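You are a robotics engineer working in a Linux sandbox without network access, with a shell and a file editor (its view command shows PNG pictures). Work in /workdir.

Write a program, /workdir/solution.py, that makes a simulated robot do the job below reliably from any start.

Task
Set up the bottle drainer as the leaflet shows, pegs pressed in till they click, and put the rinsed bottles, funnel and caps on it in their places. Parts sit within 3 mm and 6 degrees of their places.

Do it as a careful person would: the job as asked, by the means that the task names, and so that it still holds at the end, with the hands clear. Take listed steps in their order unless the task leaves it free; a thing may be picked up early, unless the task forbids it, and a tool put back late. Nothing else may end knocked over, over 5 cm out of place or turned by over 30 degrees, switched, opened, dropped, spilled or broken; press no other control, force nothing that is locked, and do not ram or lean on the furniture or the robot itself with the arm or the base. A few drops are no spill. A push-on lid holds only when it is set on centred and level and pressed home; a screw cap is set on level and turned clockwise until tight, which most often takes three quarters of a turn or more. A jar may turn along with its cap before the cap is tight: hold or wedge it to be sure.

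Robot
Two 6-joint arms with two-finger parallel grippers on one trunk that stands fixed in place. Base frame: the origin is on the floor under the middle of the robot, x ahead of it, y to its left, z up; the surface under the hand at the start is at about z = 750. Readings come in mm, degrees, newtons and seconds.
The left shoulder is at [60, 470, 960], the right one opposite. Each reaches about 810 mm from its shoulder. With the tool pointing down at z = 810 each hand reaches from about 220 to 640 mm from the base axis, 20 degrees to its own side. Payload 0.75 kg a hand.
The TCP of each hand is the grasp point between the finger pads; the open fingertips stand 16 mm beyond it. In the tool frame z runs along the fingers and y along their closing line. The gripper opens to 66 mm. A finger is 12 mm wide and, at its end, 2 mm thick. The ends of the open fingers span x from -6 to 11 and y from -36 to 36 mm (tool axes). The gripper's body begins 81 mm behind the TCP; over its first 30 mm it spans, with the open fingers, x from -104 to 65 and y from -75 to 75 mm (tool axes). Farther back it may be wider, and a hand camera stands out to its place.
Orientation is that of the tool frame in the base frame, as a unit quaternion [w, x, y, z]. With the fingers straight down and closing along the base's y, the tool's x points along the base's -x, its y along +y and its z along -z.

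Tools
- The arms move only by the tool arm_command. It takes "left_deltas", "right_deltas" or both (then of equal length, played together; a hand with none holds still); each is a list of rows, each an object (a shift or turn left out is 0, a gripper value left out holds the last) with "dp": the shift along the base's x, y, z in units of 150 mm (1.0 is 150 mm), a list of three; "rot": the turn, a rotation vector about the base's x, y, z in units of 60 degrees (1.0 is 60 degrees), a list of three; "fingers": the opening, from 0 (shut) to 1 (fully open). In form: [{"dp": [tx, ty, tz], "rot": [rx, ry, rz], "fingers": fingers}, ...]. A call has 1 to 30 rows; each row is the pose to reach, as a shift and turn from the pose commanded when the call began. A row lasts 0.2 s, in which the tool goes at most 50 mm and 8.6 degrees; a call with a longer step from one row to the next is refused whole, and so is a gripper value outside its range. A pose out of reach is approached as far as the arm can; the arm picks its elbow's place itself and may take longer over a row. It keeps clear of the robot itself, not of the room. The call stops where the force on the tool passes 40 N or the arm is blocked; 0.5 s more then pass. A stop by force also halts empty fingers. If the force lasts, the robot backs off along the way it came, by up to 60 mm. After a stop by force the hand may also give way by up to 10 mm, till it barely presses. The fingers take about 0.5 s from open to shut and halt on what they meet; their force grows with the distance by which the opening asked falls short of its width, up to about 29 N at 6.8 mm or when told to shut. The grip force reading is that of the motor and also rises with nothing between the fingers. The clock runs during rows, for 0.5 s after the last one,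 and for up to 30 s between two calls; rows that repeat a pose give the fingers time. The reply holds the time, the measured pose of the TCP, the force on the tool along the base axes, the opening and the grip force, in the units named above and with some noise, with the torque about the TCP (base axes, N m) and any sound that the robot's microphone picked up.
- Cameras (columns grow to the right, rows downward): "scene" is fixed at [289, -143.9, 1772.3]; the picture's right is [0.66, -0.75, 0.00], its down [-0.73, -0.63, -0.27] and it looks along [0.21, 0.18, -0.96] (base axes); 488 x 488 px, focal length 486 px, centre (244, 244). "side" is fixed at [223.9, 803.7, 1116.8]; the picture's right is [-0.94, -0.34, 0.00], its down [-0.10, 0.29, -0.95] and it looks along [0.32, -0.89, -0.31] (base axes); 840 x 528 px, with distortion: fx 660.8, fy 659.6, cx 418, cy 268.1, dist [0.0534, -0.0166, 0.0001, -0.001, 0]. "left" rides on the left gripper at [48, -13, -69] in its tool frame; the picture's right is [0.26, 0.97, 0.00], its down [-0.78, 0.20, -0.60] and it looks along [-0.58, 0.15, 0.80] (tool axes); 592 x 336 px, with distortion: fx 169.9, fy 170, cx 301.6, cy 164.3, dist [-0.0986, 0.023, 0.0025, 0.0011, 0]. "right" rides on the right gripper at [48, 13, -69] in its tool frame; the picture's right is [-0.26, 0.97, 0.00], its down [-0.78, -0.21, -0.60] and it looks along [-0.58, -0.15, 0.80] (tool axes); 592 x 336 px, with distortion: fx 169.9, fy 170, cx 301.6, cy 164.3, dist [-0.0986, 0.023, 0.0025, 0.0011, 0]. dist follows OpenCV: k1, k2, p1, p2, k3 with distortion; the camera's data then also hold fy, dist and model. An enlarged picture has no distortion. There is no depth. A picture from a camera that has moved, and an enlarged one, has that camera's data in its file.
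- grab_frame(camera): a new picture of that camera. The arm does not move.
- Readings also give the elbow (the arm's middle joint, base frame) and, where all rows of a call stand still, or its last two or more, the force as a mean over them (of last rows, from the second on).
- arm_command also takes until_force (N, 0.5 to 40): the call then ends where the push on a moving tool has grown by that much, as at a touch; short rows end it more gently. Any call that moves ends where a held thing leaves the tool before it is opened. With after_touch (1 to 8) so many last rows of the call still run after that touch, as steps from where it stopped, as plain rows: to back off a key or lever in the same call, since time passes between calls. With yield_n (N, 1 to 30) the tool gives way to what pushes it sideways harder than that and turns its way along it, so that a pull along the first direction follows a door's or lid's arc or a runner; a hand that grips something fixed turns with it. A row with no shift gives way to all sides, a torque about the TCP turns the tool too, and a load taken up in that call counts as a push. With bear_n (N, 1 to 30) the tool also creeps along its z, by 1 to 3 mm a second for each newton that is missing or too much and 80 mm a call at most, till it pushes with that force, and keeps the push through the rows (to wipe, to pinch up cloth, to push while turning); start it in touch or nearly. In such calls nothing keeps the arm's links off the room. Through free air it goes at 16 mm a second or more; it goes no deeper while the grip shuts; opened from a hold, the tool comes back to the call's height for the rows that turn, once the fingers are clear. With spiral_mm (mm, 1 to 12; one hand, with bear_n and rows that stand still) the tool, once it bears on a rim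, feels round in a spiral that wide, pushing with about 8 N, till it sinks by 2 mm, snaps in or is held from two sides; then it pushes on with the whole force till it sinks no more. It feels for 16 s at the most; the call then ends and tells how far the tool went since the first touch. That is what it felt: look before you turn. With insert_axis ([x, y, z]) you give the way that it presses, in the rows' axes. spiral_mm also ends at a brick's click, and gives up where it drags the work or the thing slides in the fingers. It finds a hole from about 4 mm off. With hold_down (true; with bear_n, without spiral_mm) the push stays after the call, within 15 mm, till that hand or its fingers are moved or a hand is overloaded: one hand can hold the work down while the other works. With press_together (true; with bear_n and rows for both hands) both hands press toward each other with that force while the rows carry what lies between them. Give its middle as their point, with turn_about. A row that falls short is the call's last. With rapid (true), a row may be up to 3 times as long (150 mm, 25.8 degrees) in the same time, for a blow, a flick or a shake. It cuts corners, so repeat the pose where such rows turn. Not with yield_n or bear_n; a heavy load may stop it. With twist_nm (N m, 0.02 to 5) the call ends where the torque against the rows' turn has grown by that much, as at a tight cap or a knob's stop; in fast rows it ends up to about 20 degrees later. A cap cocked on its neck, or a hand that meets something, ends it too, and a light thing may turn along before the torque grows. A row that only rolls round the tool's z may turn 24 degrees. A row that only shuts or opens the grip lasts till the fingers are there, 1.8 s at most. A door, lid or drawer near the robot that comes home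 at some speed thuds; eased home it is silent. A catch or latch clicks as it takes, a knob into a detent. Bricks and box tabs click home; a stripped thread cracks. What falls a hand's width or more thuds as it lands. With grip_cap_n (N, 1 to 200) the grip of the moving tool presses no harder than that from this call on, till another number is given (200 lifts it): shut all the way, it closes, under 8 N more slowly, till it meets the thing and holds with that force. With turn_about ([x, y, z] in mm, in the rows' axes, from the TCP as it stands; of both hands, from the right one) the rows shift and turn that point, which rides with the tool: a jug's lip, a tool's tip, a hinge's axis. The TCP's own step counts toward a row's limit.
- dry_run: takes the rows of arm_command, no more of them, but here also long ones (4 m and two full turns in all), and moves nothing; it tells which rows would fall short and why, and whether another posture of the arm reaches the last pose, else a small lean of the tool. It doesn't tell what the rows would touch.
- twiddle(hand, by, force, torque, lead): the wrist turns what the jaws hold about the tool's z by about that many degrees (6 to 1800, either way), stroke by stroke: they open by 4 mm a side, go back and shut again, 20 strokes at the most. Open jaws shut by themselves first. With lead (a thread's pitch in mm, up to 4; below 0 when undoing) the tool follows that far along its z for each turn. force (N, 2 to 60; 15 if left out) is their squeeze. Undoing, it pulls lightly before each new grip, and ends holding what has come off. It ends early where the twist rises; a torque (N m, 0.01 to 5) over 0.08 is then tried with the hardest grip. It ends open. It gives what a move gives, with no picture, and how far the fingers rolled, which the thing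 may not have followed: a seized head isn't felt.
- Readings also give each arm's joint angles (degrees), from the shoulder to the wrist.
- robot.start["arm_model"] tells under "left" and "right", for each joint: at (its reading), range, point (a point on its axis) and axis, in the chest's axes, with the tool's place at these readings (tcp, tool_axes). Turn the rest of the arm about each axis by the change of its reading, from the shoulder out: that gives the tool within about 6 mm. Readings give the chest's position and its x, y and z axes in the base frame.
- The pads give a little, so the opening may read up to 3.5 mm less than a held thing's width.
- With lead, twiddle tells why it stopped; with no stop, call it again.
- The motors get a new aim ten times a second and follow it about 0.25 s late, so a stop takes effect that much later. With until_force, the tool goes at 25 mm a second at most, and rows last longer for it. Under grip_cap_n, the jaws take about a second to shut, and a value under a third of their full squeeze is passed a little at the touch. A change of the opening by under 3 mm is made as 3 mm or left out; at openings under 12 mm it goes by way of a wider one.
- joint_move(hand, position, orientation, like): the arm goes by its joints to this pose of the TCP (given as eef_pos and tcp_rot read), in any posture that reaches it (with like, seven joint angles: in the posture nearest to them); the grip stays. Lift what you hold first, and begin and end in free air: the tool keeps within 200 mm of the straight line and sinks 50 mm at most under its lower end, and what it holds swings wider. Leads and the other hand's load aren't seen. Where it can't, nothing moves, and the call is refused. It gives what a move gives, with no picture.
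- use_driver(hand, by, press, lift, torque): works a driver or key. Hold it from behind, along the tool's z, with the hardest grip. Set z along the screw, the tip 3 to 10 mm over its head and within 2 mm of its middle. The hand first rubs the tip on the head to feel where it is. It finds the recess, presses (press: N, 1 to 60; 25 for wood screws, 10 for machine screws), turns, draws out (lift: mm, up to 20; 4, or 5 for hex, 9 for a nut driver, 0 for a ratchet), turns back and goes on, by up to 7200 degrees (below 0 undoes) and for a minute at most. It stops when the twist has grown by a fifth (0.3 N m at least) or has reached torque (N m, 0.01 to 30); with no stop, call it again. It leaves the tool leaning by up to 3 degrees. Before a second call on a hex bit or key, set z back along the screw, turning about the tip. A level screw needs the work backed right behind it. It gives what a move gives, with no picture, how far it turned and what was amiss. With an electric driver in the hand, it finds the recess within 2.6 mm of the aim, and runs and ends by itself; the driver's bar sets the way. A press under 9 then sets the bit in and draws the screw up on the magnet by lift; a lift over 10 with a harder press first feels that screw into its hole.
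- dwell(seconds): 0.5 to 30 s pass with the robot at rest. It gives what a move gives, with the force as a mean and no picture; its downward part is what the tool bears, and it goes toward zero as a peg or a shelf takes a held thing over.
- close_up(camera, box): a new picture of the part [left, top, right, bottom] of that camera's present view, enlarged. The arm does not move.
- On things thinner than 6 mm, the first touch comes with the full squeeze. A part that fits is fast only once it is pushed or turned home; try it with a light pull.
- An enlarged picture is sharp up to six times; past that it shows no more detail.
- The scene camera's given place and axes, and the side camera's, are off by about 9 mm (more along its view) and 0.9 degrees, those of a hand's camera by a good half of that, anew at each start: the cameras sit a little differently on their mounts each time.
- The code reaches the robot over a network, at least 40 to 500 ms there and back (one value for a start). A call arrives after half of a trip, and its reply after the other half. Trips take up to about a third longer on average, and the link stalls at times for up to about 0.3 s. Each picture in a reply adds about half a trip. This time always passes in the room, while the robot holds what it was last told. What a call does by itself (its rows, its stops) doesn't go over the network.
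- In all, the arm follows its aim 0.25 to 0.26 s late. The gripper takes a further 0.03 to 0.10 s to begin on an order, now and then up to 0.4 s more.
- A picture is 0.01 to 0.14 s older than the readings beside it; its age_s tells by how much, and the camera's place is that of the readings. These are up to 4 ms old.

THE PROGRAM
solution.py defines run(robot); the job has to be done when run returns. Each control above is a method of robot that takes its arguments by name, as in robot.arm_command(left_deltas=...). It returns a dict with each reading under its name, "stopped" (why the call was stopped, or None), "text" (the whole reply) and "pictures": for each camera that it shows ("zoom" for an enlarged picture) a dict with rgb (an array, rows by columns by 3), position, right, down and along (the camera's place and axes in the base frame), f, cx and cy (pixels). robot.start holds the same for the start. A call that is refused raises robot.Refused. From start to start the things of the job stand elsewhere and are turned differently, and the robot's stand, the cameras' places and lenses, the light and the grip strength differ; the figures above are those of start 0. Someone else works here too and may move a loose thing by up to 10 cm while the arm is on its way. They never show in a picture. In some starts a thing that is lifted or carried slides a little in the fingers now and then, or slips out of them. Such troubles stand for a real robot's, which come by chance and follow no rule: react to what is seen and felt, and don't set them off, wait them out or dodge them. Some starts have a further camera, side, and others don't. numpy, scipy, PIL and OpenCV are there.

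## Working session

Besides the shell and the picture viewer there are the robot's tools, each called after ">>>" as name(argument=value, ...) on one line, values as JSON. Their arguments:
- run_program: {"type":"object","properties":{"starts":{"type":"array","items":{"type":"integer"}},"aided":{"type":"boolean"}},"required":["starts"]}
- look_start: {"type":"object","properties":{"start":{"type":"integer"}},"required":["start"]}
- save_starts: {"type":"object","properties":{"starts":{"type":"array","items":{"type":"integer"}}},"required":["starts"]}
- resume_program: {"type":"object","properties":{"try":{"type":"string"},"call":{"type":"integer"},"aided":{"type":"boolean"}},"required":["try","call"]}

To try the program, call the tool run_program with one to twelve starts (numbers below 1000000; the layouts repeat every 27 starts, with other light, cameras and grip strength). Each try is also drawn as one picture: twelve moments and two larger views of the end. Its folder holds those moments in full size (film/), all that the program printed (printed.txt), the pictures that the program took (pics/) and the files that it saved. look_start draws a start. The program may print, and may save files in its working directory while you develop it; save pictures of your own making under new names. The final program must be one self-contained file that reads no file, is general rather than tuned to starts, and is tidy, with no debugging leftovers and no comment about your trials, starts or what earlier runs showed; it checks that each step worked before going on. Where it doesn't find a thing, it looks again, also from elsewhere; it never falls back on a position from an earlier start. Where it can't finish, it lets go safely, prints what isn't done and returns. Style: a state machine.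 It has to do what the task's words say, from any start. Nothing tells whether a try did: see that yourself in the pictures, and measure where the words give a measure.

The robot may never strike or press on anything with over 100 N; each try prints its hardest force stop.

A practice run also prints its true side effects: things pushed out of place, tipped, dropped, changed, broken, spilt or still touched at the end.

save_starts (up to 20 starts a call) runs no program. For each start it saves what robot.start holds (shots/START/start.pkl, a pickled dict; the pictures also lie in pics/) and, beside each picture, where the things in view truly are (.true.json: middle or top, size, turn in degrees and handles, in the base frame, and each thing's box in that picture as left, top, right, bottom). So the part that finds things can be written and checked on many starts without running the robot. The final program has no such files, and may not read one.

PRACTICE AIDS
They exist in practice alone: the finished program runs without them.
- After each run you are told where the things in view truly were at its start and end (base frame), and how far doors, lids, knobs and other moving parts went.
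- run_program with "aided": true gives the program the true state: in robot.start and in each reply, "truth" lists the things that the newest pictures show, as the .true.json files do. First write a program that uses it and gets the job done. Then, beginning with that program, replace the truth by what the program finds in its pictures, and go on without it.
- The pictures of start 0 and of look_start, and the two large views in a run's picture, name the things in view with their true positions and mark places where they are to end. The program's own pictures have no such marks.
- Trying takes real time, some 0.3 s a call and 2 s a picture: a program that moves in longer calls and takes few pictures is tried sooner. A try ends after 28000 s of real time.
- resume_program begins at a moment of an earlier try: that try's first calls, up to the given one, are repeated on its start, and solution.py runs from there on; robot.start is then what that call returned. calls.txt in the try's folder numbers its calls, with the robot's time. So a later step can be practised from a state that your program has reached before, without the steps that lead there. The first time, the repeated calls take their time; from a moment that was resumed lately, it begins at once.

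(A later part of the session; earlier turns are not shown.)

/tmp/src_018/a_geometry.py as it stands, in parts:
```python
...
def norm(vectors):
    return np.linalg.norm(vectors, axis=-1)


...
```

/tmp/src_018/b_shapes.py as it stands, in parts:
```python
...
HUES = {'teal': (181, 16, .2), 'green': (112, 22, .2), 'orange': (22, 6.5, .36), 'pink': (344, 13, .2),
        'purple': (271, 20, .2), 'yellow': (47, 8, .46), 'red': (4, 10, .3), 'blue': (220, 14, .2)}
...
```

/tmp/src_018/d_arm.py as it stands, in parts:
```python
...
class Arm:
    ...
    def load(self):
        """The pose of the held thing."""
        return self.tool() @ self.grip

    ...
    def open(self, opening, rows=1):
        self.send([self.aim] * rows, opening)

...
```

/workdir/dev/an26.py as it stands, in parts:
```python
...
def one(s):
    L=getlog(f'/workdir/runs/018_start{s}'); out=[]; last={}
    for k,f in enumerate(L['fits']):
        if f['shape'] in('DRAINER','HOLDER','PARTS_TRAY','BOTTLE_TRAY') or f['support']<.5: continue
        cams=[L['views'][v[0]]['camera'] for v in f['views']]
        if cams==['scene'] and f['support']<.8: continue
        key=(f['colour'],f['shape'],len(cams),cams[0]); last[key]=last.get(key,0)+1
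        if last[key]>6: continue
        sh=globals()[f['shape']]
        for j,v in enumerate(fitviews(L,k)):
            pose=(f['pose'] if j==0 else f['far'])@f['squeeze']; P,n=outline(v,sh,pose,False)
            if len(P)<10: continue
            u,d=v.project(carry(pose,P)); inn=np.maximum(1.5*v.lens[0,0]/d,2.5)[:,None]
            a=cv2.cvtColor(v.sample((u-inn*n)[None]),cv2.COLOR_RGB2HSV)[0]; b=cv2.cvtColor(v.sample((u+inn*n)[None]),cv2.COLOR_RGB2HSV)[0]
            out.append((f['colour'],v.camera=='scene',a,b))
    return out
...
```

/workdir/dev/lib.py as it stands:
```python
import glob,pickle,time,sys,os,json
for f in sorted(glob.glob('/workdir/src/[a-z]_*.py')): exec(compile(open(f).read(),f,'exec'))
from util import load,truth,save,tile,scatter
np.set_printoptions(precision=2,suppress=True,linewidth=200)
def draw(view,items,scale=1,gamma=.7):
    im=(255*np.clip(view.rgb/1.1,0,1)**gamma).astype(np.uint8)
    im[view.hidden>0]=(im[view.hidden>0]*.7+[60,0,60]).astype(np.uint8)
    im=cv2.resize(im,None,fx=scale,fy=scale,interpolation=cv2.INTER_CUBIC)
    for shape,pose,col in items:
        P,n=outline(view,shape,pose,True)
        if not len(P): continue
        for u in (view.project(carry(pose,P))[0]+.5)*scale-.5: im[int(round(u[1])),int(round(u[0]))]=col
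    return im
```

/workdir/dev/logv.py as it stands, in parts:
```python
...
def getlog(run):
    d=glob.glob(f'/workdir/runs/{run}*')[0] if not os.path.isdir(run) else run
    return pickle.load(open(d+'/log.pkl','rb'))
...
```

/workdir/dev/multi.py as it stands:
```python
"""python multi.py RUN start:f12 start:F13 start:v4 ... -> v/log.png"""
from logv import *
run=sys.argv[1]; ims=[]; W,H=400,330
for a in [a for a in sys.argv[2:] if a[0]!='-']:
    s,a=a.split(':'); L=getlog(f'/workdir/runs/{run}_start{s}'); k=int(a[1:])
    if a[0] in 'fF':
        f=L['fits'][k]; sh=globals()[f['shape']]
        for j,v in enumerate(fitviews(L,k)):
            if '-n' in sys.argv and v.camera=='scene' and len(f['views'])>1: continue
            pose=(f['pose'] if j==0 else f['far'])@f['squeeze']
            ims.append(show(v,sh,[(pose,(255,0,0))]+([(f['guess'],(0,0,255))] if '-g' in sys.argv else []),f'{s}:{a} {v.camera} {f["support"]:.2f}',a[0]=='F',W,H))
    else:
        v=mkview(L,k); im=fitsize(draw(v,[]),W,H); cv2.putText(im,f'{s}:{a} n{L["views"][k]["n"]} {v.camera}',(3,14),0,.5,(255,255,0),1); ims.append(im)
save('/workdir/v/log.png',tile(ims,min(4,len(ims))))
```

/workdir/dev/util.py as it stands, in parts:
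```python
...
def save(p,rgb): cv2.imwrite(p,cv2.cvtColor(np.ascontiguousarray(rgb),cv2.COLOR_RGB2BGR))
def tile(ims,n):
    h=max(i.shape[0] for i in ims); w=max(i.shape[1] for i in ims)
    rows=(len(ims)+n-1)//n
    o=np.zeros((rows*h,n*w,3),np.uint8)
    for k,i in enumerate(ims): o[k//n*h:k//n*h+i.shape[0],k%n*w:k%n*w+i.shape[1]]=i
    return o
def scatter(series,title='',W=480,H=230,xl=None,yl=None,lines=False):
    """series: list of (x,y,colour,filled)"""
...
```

```bash
cd /workdir/dev; cat > an27.py <<'EOF'
from lib import *
out=pickle.load(open('/tmp/an26.pkl','rb'))
for c in('teal','grey','red','green','pink','purple','orange','yellow','white'):
    for sc in(False,True):
        A=np.concatenate([o[2] for o in out if o[0]==c and o[1]==sc]); m=HUES.get(c,(0,))[0]; h=(A[:,0]-m+180)%360-180+m
        ok=A[:,1]>.1
        print(c,'scene' if sc else 'hand ',len(A),'h',np.percentile(np.r_[h[ok],m],[3,10,50,90,97]).round(),'s',np.percentile(A[:,1],[3,10,25,50,90,97]),'v',np.percentile(A[:,2],[3,10,50,90,97]))
# hue/sat scatter
ims=[]
for c in('red','green','pink','purple','orange','yellow','white','grey'):
    A=np.concatenate([o[2] for o in out if o[0]==c]); B=np.concatenate([o[3] for o in out if o[0]==c]); r=np.random.default_rng(0); A=A[r.integers(len(A),size=1200)]; B=B[r.integers(len(B),size=1200)]; m=HUES.get(c,(0,))[0]; H=lambda A:(A[:,0]-m+180)%360-180+m
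    if c in HUES: ims.append(scatter([(H(B),B[:,1],(0,0,255),0),(H(A),A[:,1],(255,0,0),1)],c+' hue/sat',400,300,(m-70,m+70),(0,1)))
    else: ims.append(scatter([(B[:,2],B[:,1],(0,0,255),0),(A[:,2],A[:,1],(255,0,0),1)],c+' val/sat',400,300,(0,1.3),(0,1)))
save('/workdir/v/log.png',tile(ims,4))
EOF
python an27.py
```

```text
teal hand  42269 h [170. 174. 179. 182. 184.] s [0.31 0.41 0.49 0.56 0.65 0.7 ] v [0.2  0.25 0.39 0.61 0.68]
teal scene 13030 h [176. 179. 181. 184. 192.] s [0.31 0.33 0.38 0.45 0.54 0.63] v [0.37 0.47 0.64 0.74 0.78]
grey hand  15562 h [-152. -144. -134.   35.   80.] s [0.01 0.02 0.03 0.05 0.12 0.27] v [0.16 0.2  0.28 0.39 0.46]
grey scene 182 h [0. 0. 0. 0. 0.] s [0.01 0.01 0.02 0.03 0.05 0.06] v [0.26 0.32 0.43 0.6  0.61]
red hand  9147 h [ 1.  2.  5.  9. 17.] s [0.34 0.43 0.55 0.64 0.79 0.88] v [0.21 0.28 0.48 0.66 0.73]
red scene 4765 h [0. 2. 4. 6. 9.] s [0.32 0.45 0.59 0.7  0.82 0.93] v [0.26 0.32 0.41 0.65 0.73]
green hand  17249 h [ 37.  92. 109. 116. 125.] s [0.13 0.28 0.37 0.45 0.54 0.59] v [0.19 0.24 0.36 0.65 0.76]
green scene 11771 h [ 74.  97. 112. 116. 117.] s [0.08 0.16 0.41 0.51 0.57 0.61] v [0.22 0.27 0.55 0.73 0.93]
pink hand  11407 h [341. 342. 349. 357. 369.] s [0.19 0.29 0.35 0.38 0.42 0.44] v [0.35 0.41 0.56 0.98 1.09]
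pink scene 12918 h [341. 342. 346. 354. 363.] s [0.11 0.18 0.35 0.39 0.43 0.44] v [0.33 0.38 0.81 1.04 1.09]
purple hand  14622 h [264. 268. 274. 292. 336.] s [0.09 0.18 0.3  0.4  0.5  0.53] v [0.19 0.25 0.4  0.77 0.88]
purple scene 13260 h [267. 269. 271. 277. 287.] s [0.07 0.13 0.38 0.48 0.52 0.54] v [0.27 0.33 0.6  0.76 0.95]
orange hand  11941 h [18. 20. 23. 26. 29.] s [0.21 0.43 0.61 0.72 0.84 0.88] v [0.32 0.39 0.56 1.08 1.17]
orange scene 14258 h [17. 19. 24. 25. 26.] s [0.15 0.29 0.62 0.79 0.84 0.89] v [0.37 0.44 0.79 1.01 1.11]
yellow hand  15089 h [38. 41. 44. 47. 48.] s [0.14 0.46 0.65 0.75 0.86 0.9 ] v [0.27 0.34 0.53 0.94 1.07]
yellow scene 12961 h [39. 42. 46. 47. 48.] s [0.14 0.26 0.71 0.82 0.9  0.93] v [0.39 0.43 0.78 0.99 1.1 ]
white hand  4173 h [-139. -136.   30.   43.  149.] s [0.03 0.04 0.05 0.09 0.28 0.37] v [0.26 0.33 0.56 1.03 1.13]
white scene 5725 h [-138. -134.   32.   44.   47.] s [0.01 0.01 0.02 0.03 0.06 0.09] v [0.51 0.57 1.03 1.11 1.14]
```

View /workdir/v/log.png

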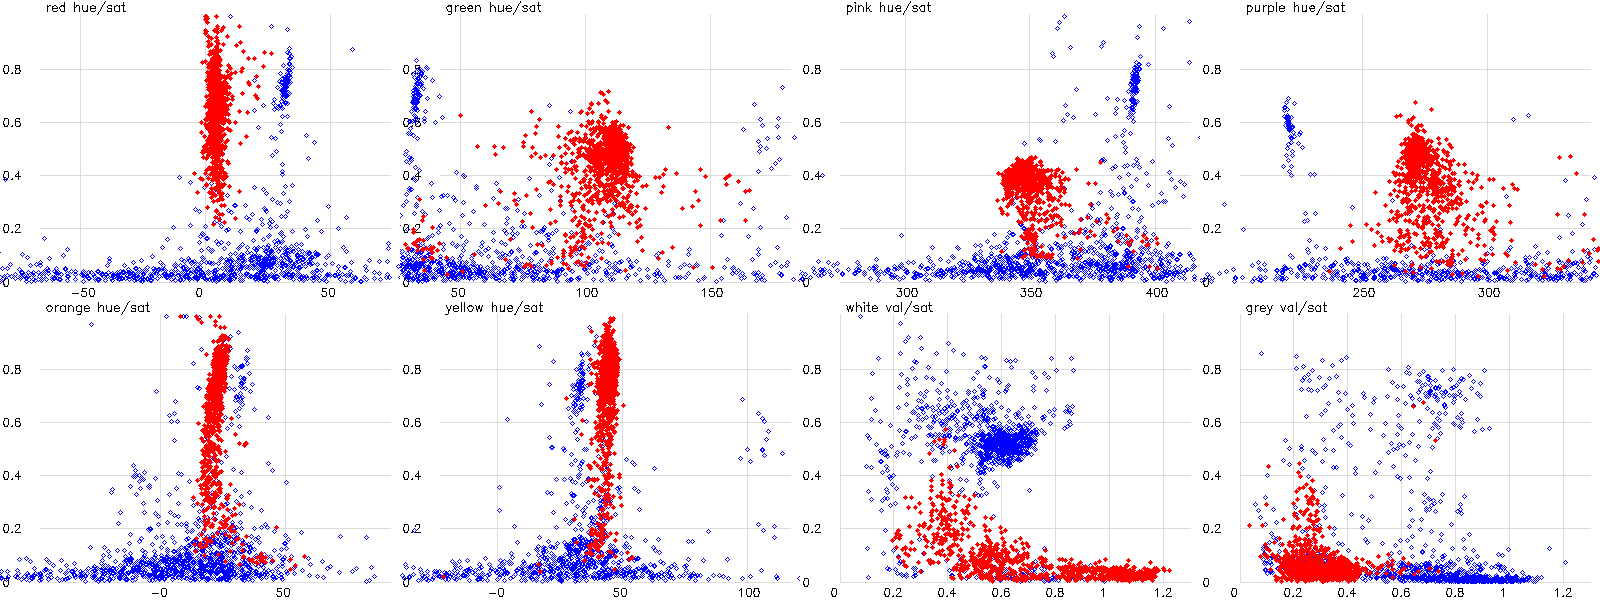

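```bash
cd /workdir/dev; grep -n "DRAINER" ../runs/018_start13/trace.txt | tail -9 | cut -c1-150;  grep -n "TROUBLE" ../runs/018_start13/trace.txt | tail -12 | cut -c1-150; python - <<'EOF'
from logv import *
L=getlog('/workdir/runs/018_start13'); print(len(L['fits']))
EOF
python multi.py 018 3:f253 6:f229 3:F1647 13:F$(grep "DRAINER" ../runs/018_start13/trace.txt | tail -1 | sed 's/.*fit#\([0-9]*\).*/\1/') 15:f578 15:f705 6:f1858 18:F181 -n
```

```text
1140:[705 993]     fit#729 DRAINER white ['scene'] sup 0.39/224 [ 0.1 -0.3  0.  -0.  -0.   0.1] 
1144:[706 993]     fit#730 DRAINER white ['scene'] sup 0.39/208 [9.1 1.3 0.  0.  0.  3.6] 
1145:[706 993]     fit#731 DRAINER white ['scene'] sup 0.44/208 [ 0.9  1.2  0.   0.   0.  -0.2] 
1146:[706 993]     fit#732 DRAINER white ['scene'] sup 0.36/232 [10.3  4.1  0.   0.   0.   6.5] 
1147:[707 993]     fit#733 DRAINER white ['scene'] sup 0.37/225 [ 0.1 -0.2  0.  -0.  -0.   0.1] 
1149:[708 993]     fit#734 DRAINER white ['scene'] sup 0.38/208 [9.2 1.3 0.  0.  0.  3.7] 
1150:[708 993]     fit#735 DRAINER white ['scene'] sup 0.44/208 [ 0.9  1.1  0.   0.   0.  -0.2] 
1151:[708 993]     fit#736 DRAINER white ['scene'] sup 0.37/231 [10.1  4.   0.   0.   0.   6.3] 
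1152:[709 993]     fit#737 DRAINER white ['scene'] sup 0.41/222 [ 0.1  0.3  0.   0.  -0.   0.1] 
480:[375 566] TROUBLE set_down purple bottle the purple bottle is not to be made out in the fingers
572:[417 611] TROUBLE adjust purple bottle the purple bottle is not to be made out in the fingers
631:[438 643] TROUBLE align purple bottle the purple bottle is not to be made out in the fingers
697:[463 673] TROUBLE lower purple bottle the purple bottle is not to be made out in the fingers
749:[479 699] TROUBLE align purple bottle the purple bottle is not to be made out in the fingers
808:[499 726] TROUBLE align purple bottle the purple bottle is not to be made out in the fingers
860:[515 751] TROUBLE align purple bottle the purple bottle is not to be made out in the fingers
1106:[690 982] TROUBLE set_down cap 3 the cap 3 is not to be made out in the fingers
1117:[697 993] TROUBLE survey cap 3 the drainer is not to be seen
1129:[701 993] TROUBLE survey cap 3 the drainer is not to be seen
1141:[705 993] TROUBLE survey cap 3 the drainer is not to be seen
1153:[709 993] TROUBLE survey cap 3 the drainer is not to be seen
738
```

View /workdir/v/log.png

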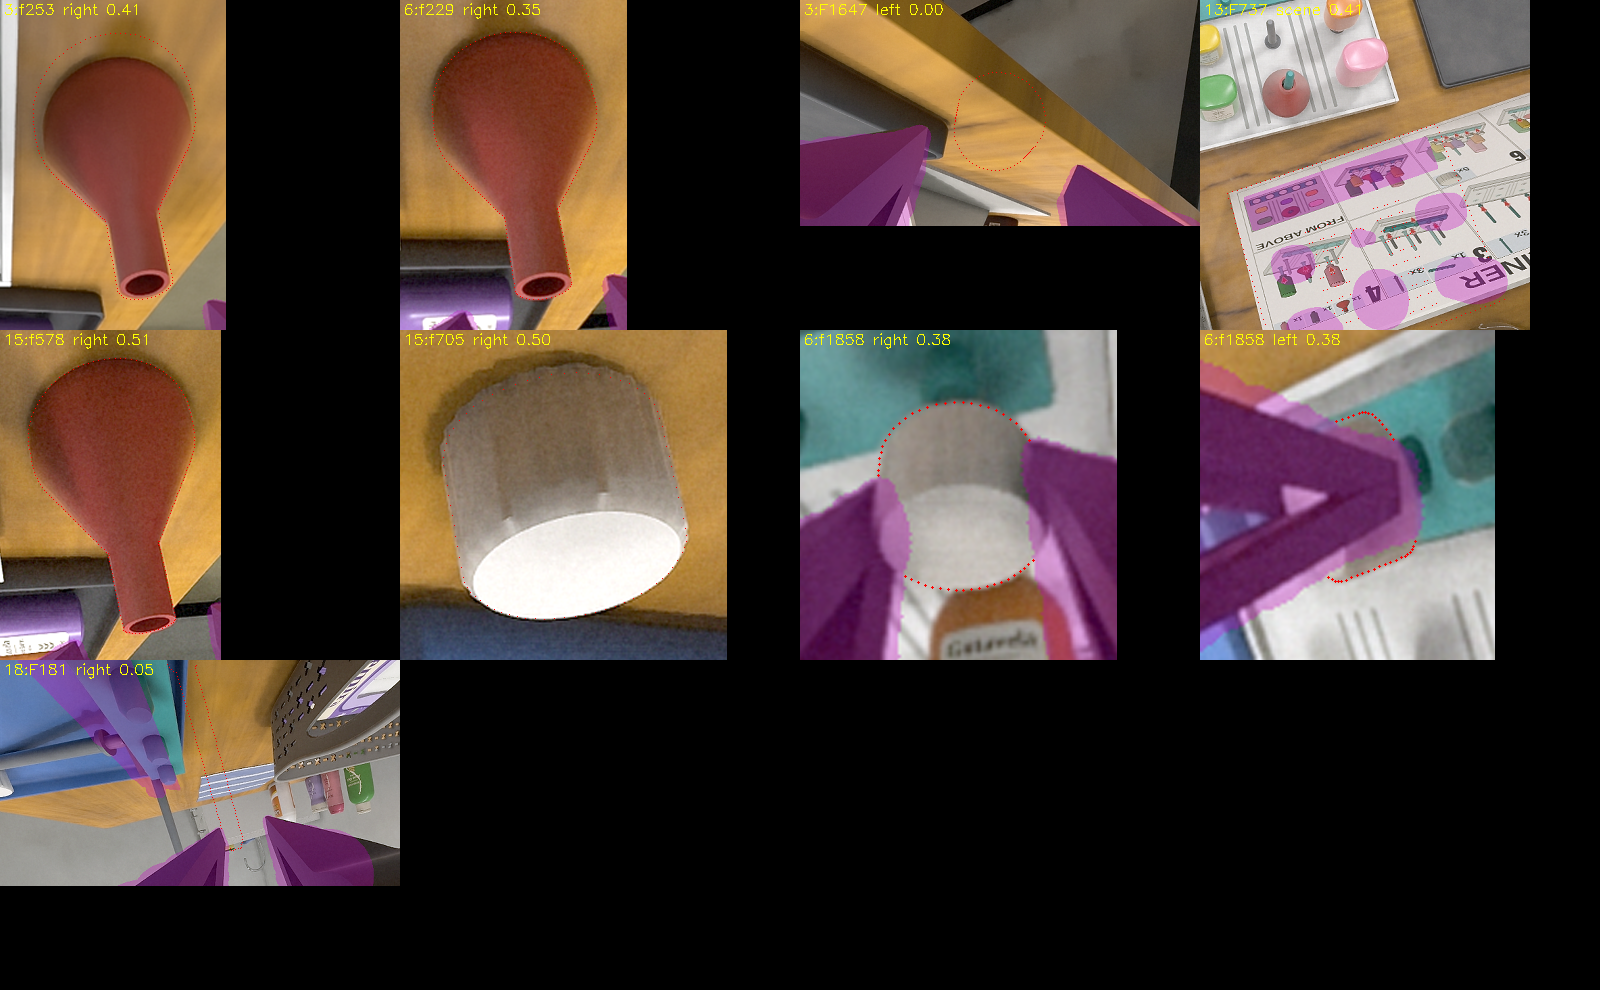

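```bash
cd /workdir/dev; cat > an28.py <<'EOF'
from logv import *
import sys
for d in sorted(glob.glob(f'/workdir/runs/{sys.argv[1]}_*'),key=lambda d:int(d.split('start')[1])):
    L=getlog(d); last=None; out=[]
    for v in L['views']:
        if v['camera']!='scene' or not v['truth']: continue
        st=L['states'][max(k for k in L['states'] if k<v['n'])]
        now={}
        for t in v['truth']: now.setdefault(t['name'],[]).append(np.array(t['centre'],float))
        if last:
            for n,P in now.items():
                if n in last and len(last[n])>=len(P):
                    for p in P:
                        m=min(norm(p-q) for q in last[n])
                        if m>8 and p[2]<800 and not (st['thing'] and (st['thing'].split()[0] in n or st['thing'].split()[-1] in n)): out.append(f"{v['n']}:{n} {m:.0f} (at {st['thing']})")
        last=dict(last or {},**{n:P for n,P in now.items() if not last or n not in last or len(P)>=len(last[n])})
    print(d.split('start')[1],'; '.join(out[:8]))
EOF
python an28.py 018; grep -h "is not where" ../runs/018_*/trace.txt | cut -c1-100 | head -30; ls ../runs/018_start3; grep -il "moved\|someone" ../runs/018_*/*.txt
```

```text
0 48:bottle drainer 35 (at None)
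1 
2 
3 
4 
6 
8 
10 539:cap rail 8 (at green bottle)
13 
15 49:bottle drainer 38 (at None)
18 178:cap rail 285 (at left short peg); 178:rinsed cap 25 (at left short peg); 178:rinsed cap 22 (at left short peg); 178:rinsed cap 36 (at left short peg); 178:rinsed cap 41 (at left short peg)
19 46:bottle drainer 38 (at None)
[377 654] TROUBLE hand_over green bottle the green bottle is not where it was
[387 678] TROUBLE hand_over green bottle the green bottle is not where it was
[397 703] TROUBLE hand_over green bottle the green bottle is not where it was
[718 1124] TROUBLE fetch cap 1 the cap 1 is not where it was
[670 1036] TROUBLE fetch cap 1 the cap 1 is not where it was
[175 323] TROUBLE fetch left short peg the left short peg is not where it was
[236 444] TROUBLE fetch funnel the funnel is not where it was
[686 970] TROUBLE fetch cap 1 the cap 1 is not where it was
[701 999] TROUBLE fetch cap 1 the cap 1 is not where it was
[713 1019] TROUBLE fetch cap 1 the cap 1 is not where it was
[725 1040] TROUBLE fetch cap 1 the cap 1 is not where it was
[254 440] TROUBLE fetch funnel the funnel is not where it was
[482 736] TROUBLE hand_over purple bottle the purple bottle is not where it was
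[491 745] TROUBLE hand_over purple bottle the purple bottle is not where it was
[491 814] TROUBLE fetch cap 1 the cap 1 is not where it was
[503 838] TROUBLE fetch cap 1 the cap 1 is not where it was
[514 857] TROUBLE fetch cap 1 the cap 1 is not where it was
[525 876] TROUBLE fetch cap 1 the cap 1 is not where it was
[536 895] TROUBLE fetch cap 1 the cap 1 is not where it was
[547 914] TROUBLE fetch cap 1 the cap 1 is not where it was
[558 932] TROUBLE fetch cap 1 the cap 1 is not where it was
[569 951] TROUBLE fetch cap 1 the cap 1 is not where it was
calls.txt
film
film.png
log.pkl
pics
printed.txt
solution.py
trace.txt
```

```bash
cd /workdir/dev; grep "cap 1 is not where" ../runs/018_*/trace.txt | cut -c1-60 | awk -F: '!s[$1]++'; python - <<'EOF'
from logv import *
for s in (0,1,3,6,8,10,13,15,19):
    L=getlog(f'/workdir/runs/018_start{s}'); last=None
    print('start',s)
    for v in L['views']:
        if v['camera']!='scene' or not v['truth']: continue
        P=sorted(tuple(np.round(np.array(t['centre'])/4).astype(int)*4) for t in v['truth'] if t['name']=='rinsed cap')
        new=[tuple(int(x) for x in p) for p in P if last is None or min(norm(np.subtract(p,q)) for q in last)>9]
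        if new and min(p[2] for p in new)<770: print('  ',v['n'],[p for p in new if p[2]<770])
        last=(last or [])+P or None
EOF
grep "found" ../runs/018_start3/trace.txt | cut -c1-330 | sed -n '1p;$p'
```

```text
../runs/018_start0/trace.txt:[718 1124] TROUBLE fetch cap 1 
../runs/018_start15/trace.txt:[670 1036] TROUBLE fetch cap 1
../runs/018_start3/trace.txt:[686 970] TROUBLE fetch cap 1 t
../runs/018_start8/trace.txt:[491 814] TROUBLE fetch cap 1 t
start 0
   5 [(400, -260, 764), (416, -336, 764), (420, -384, 764), (420, -184, 764), (608, -332, 760)]
start 1
   5 [(272, -268, 764), (280, -384, 764), (280, -340, 764), (280, -192, 764), (456, -272, 760)]
start 3
   5 [(284, -240, 760), (332, -488, 764), (332, -392, 764), (332, -344, 764), (508, -344, 760)]
start 6
   5 [(384, -440, 764), (384, -344, 764), (388, -488, 764), (392, -536, 764), (560, -340, 760)]
start 8
   5 [(252, -136, 760), (304, -304, 764), (304, -256, 764), (308, -400, 764), (308, -352, 764)]
start 10
   5 [(304, -368, 764), (308, -416, 764), (312, -512, 764), (316, -560, 764), (512, -328, 760)]
start 13
   5 [(300, -392, 764), (300, -344, 764), (300, -296, 764), (300, -248, 764), (300, -200, 764)]
start 15
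   5 [(416, -236, 760), (436, -400, 764), (452, -352, 764), (456, -500, 764), (456, -452, 764)]
start 19
   5 [(404, -436, 764), (404, -388, 764), (408, -340, 764), (412, -244, 764), (424, -296, 764)]
[9 10]   found cap rail[ 401 -401  776] funnel[522 103 787] green bottle[517 177 772] pink bottle[519 252 771] purple bottle[360 106 770] orange bottle[362 182 770] yellow bottle[365 256 770] cap 1[ 335 -498  763] cap 2[ 290 -247  759] cap 3[ 335 -401  763] cap 4[579 349 765] cap 5[359   8 785]
[723 1027]   found funnel? cap 1[ 328 -491  763] cap 2[ 286 -241  759] cap 3[ 329 -395  763] cap 4[ 330 -347  763] cap 5[574 358 765]
```

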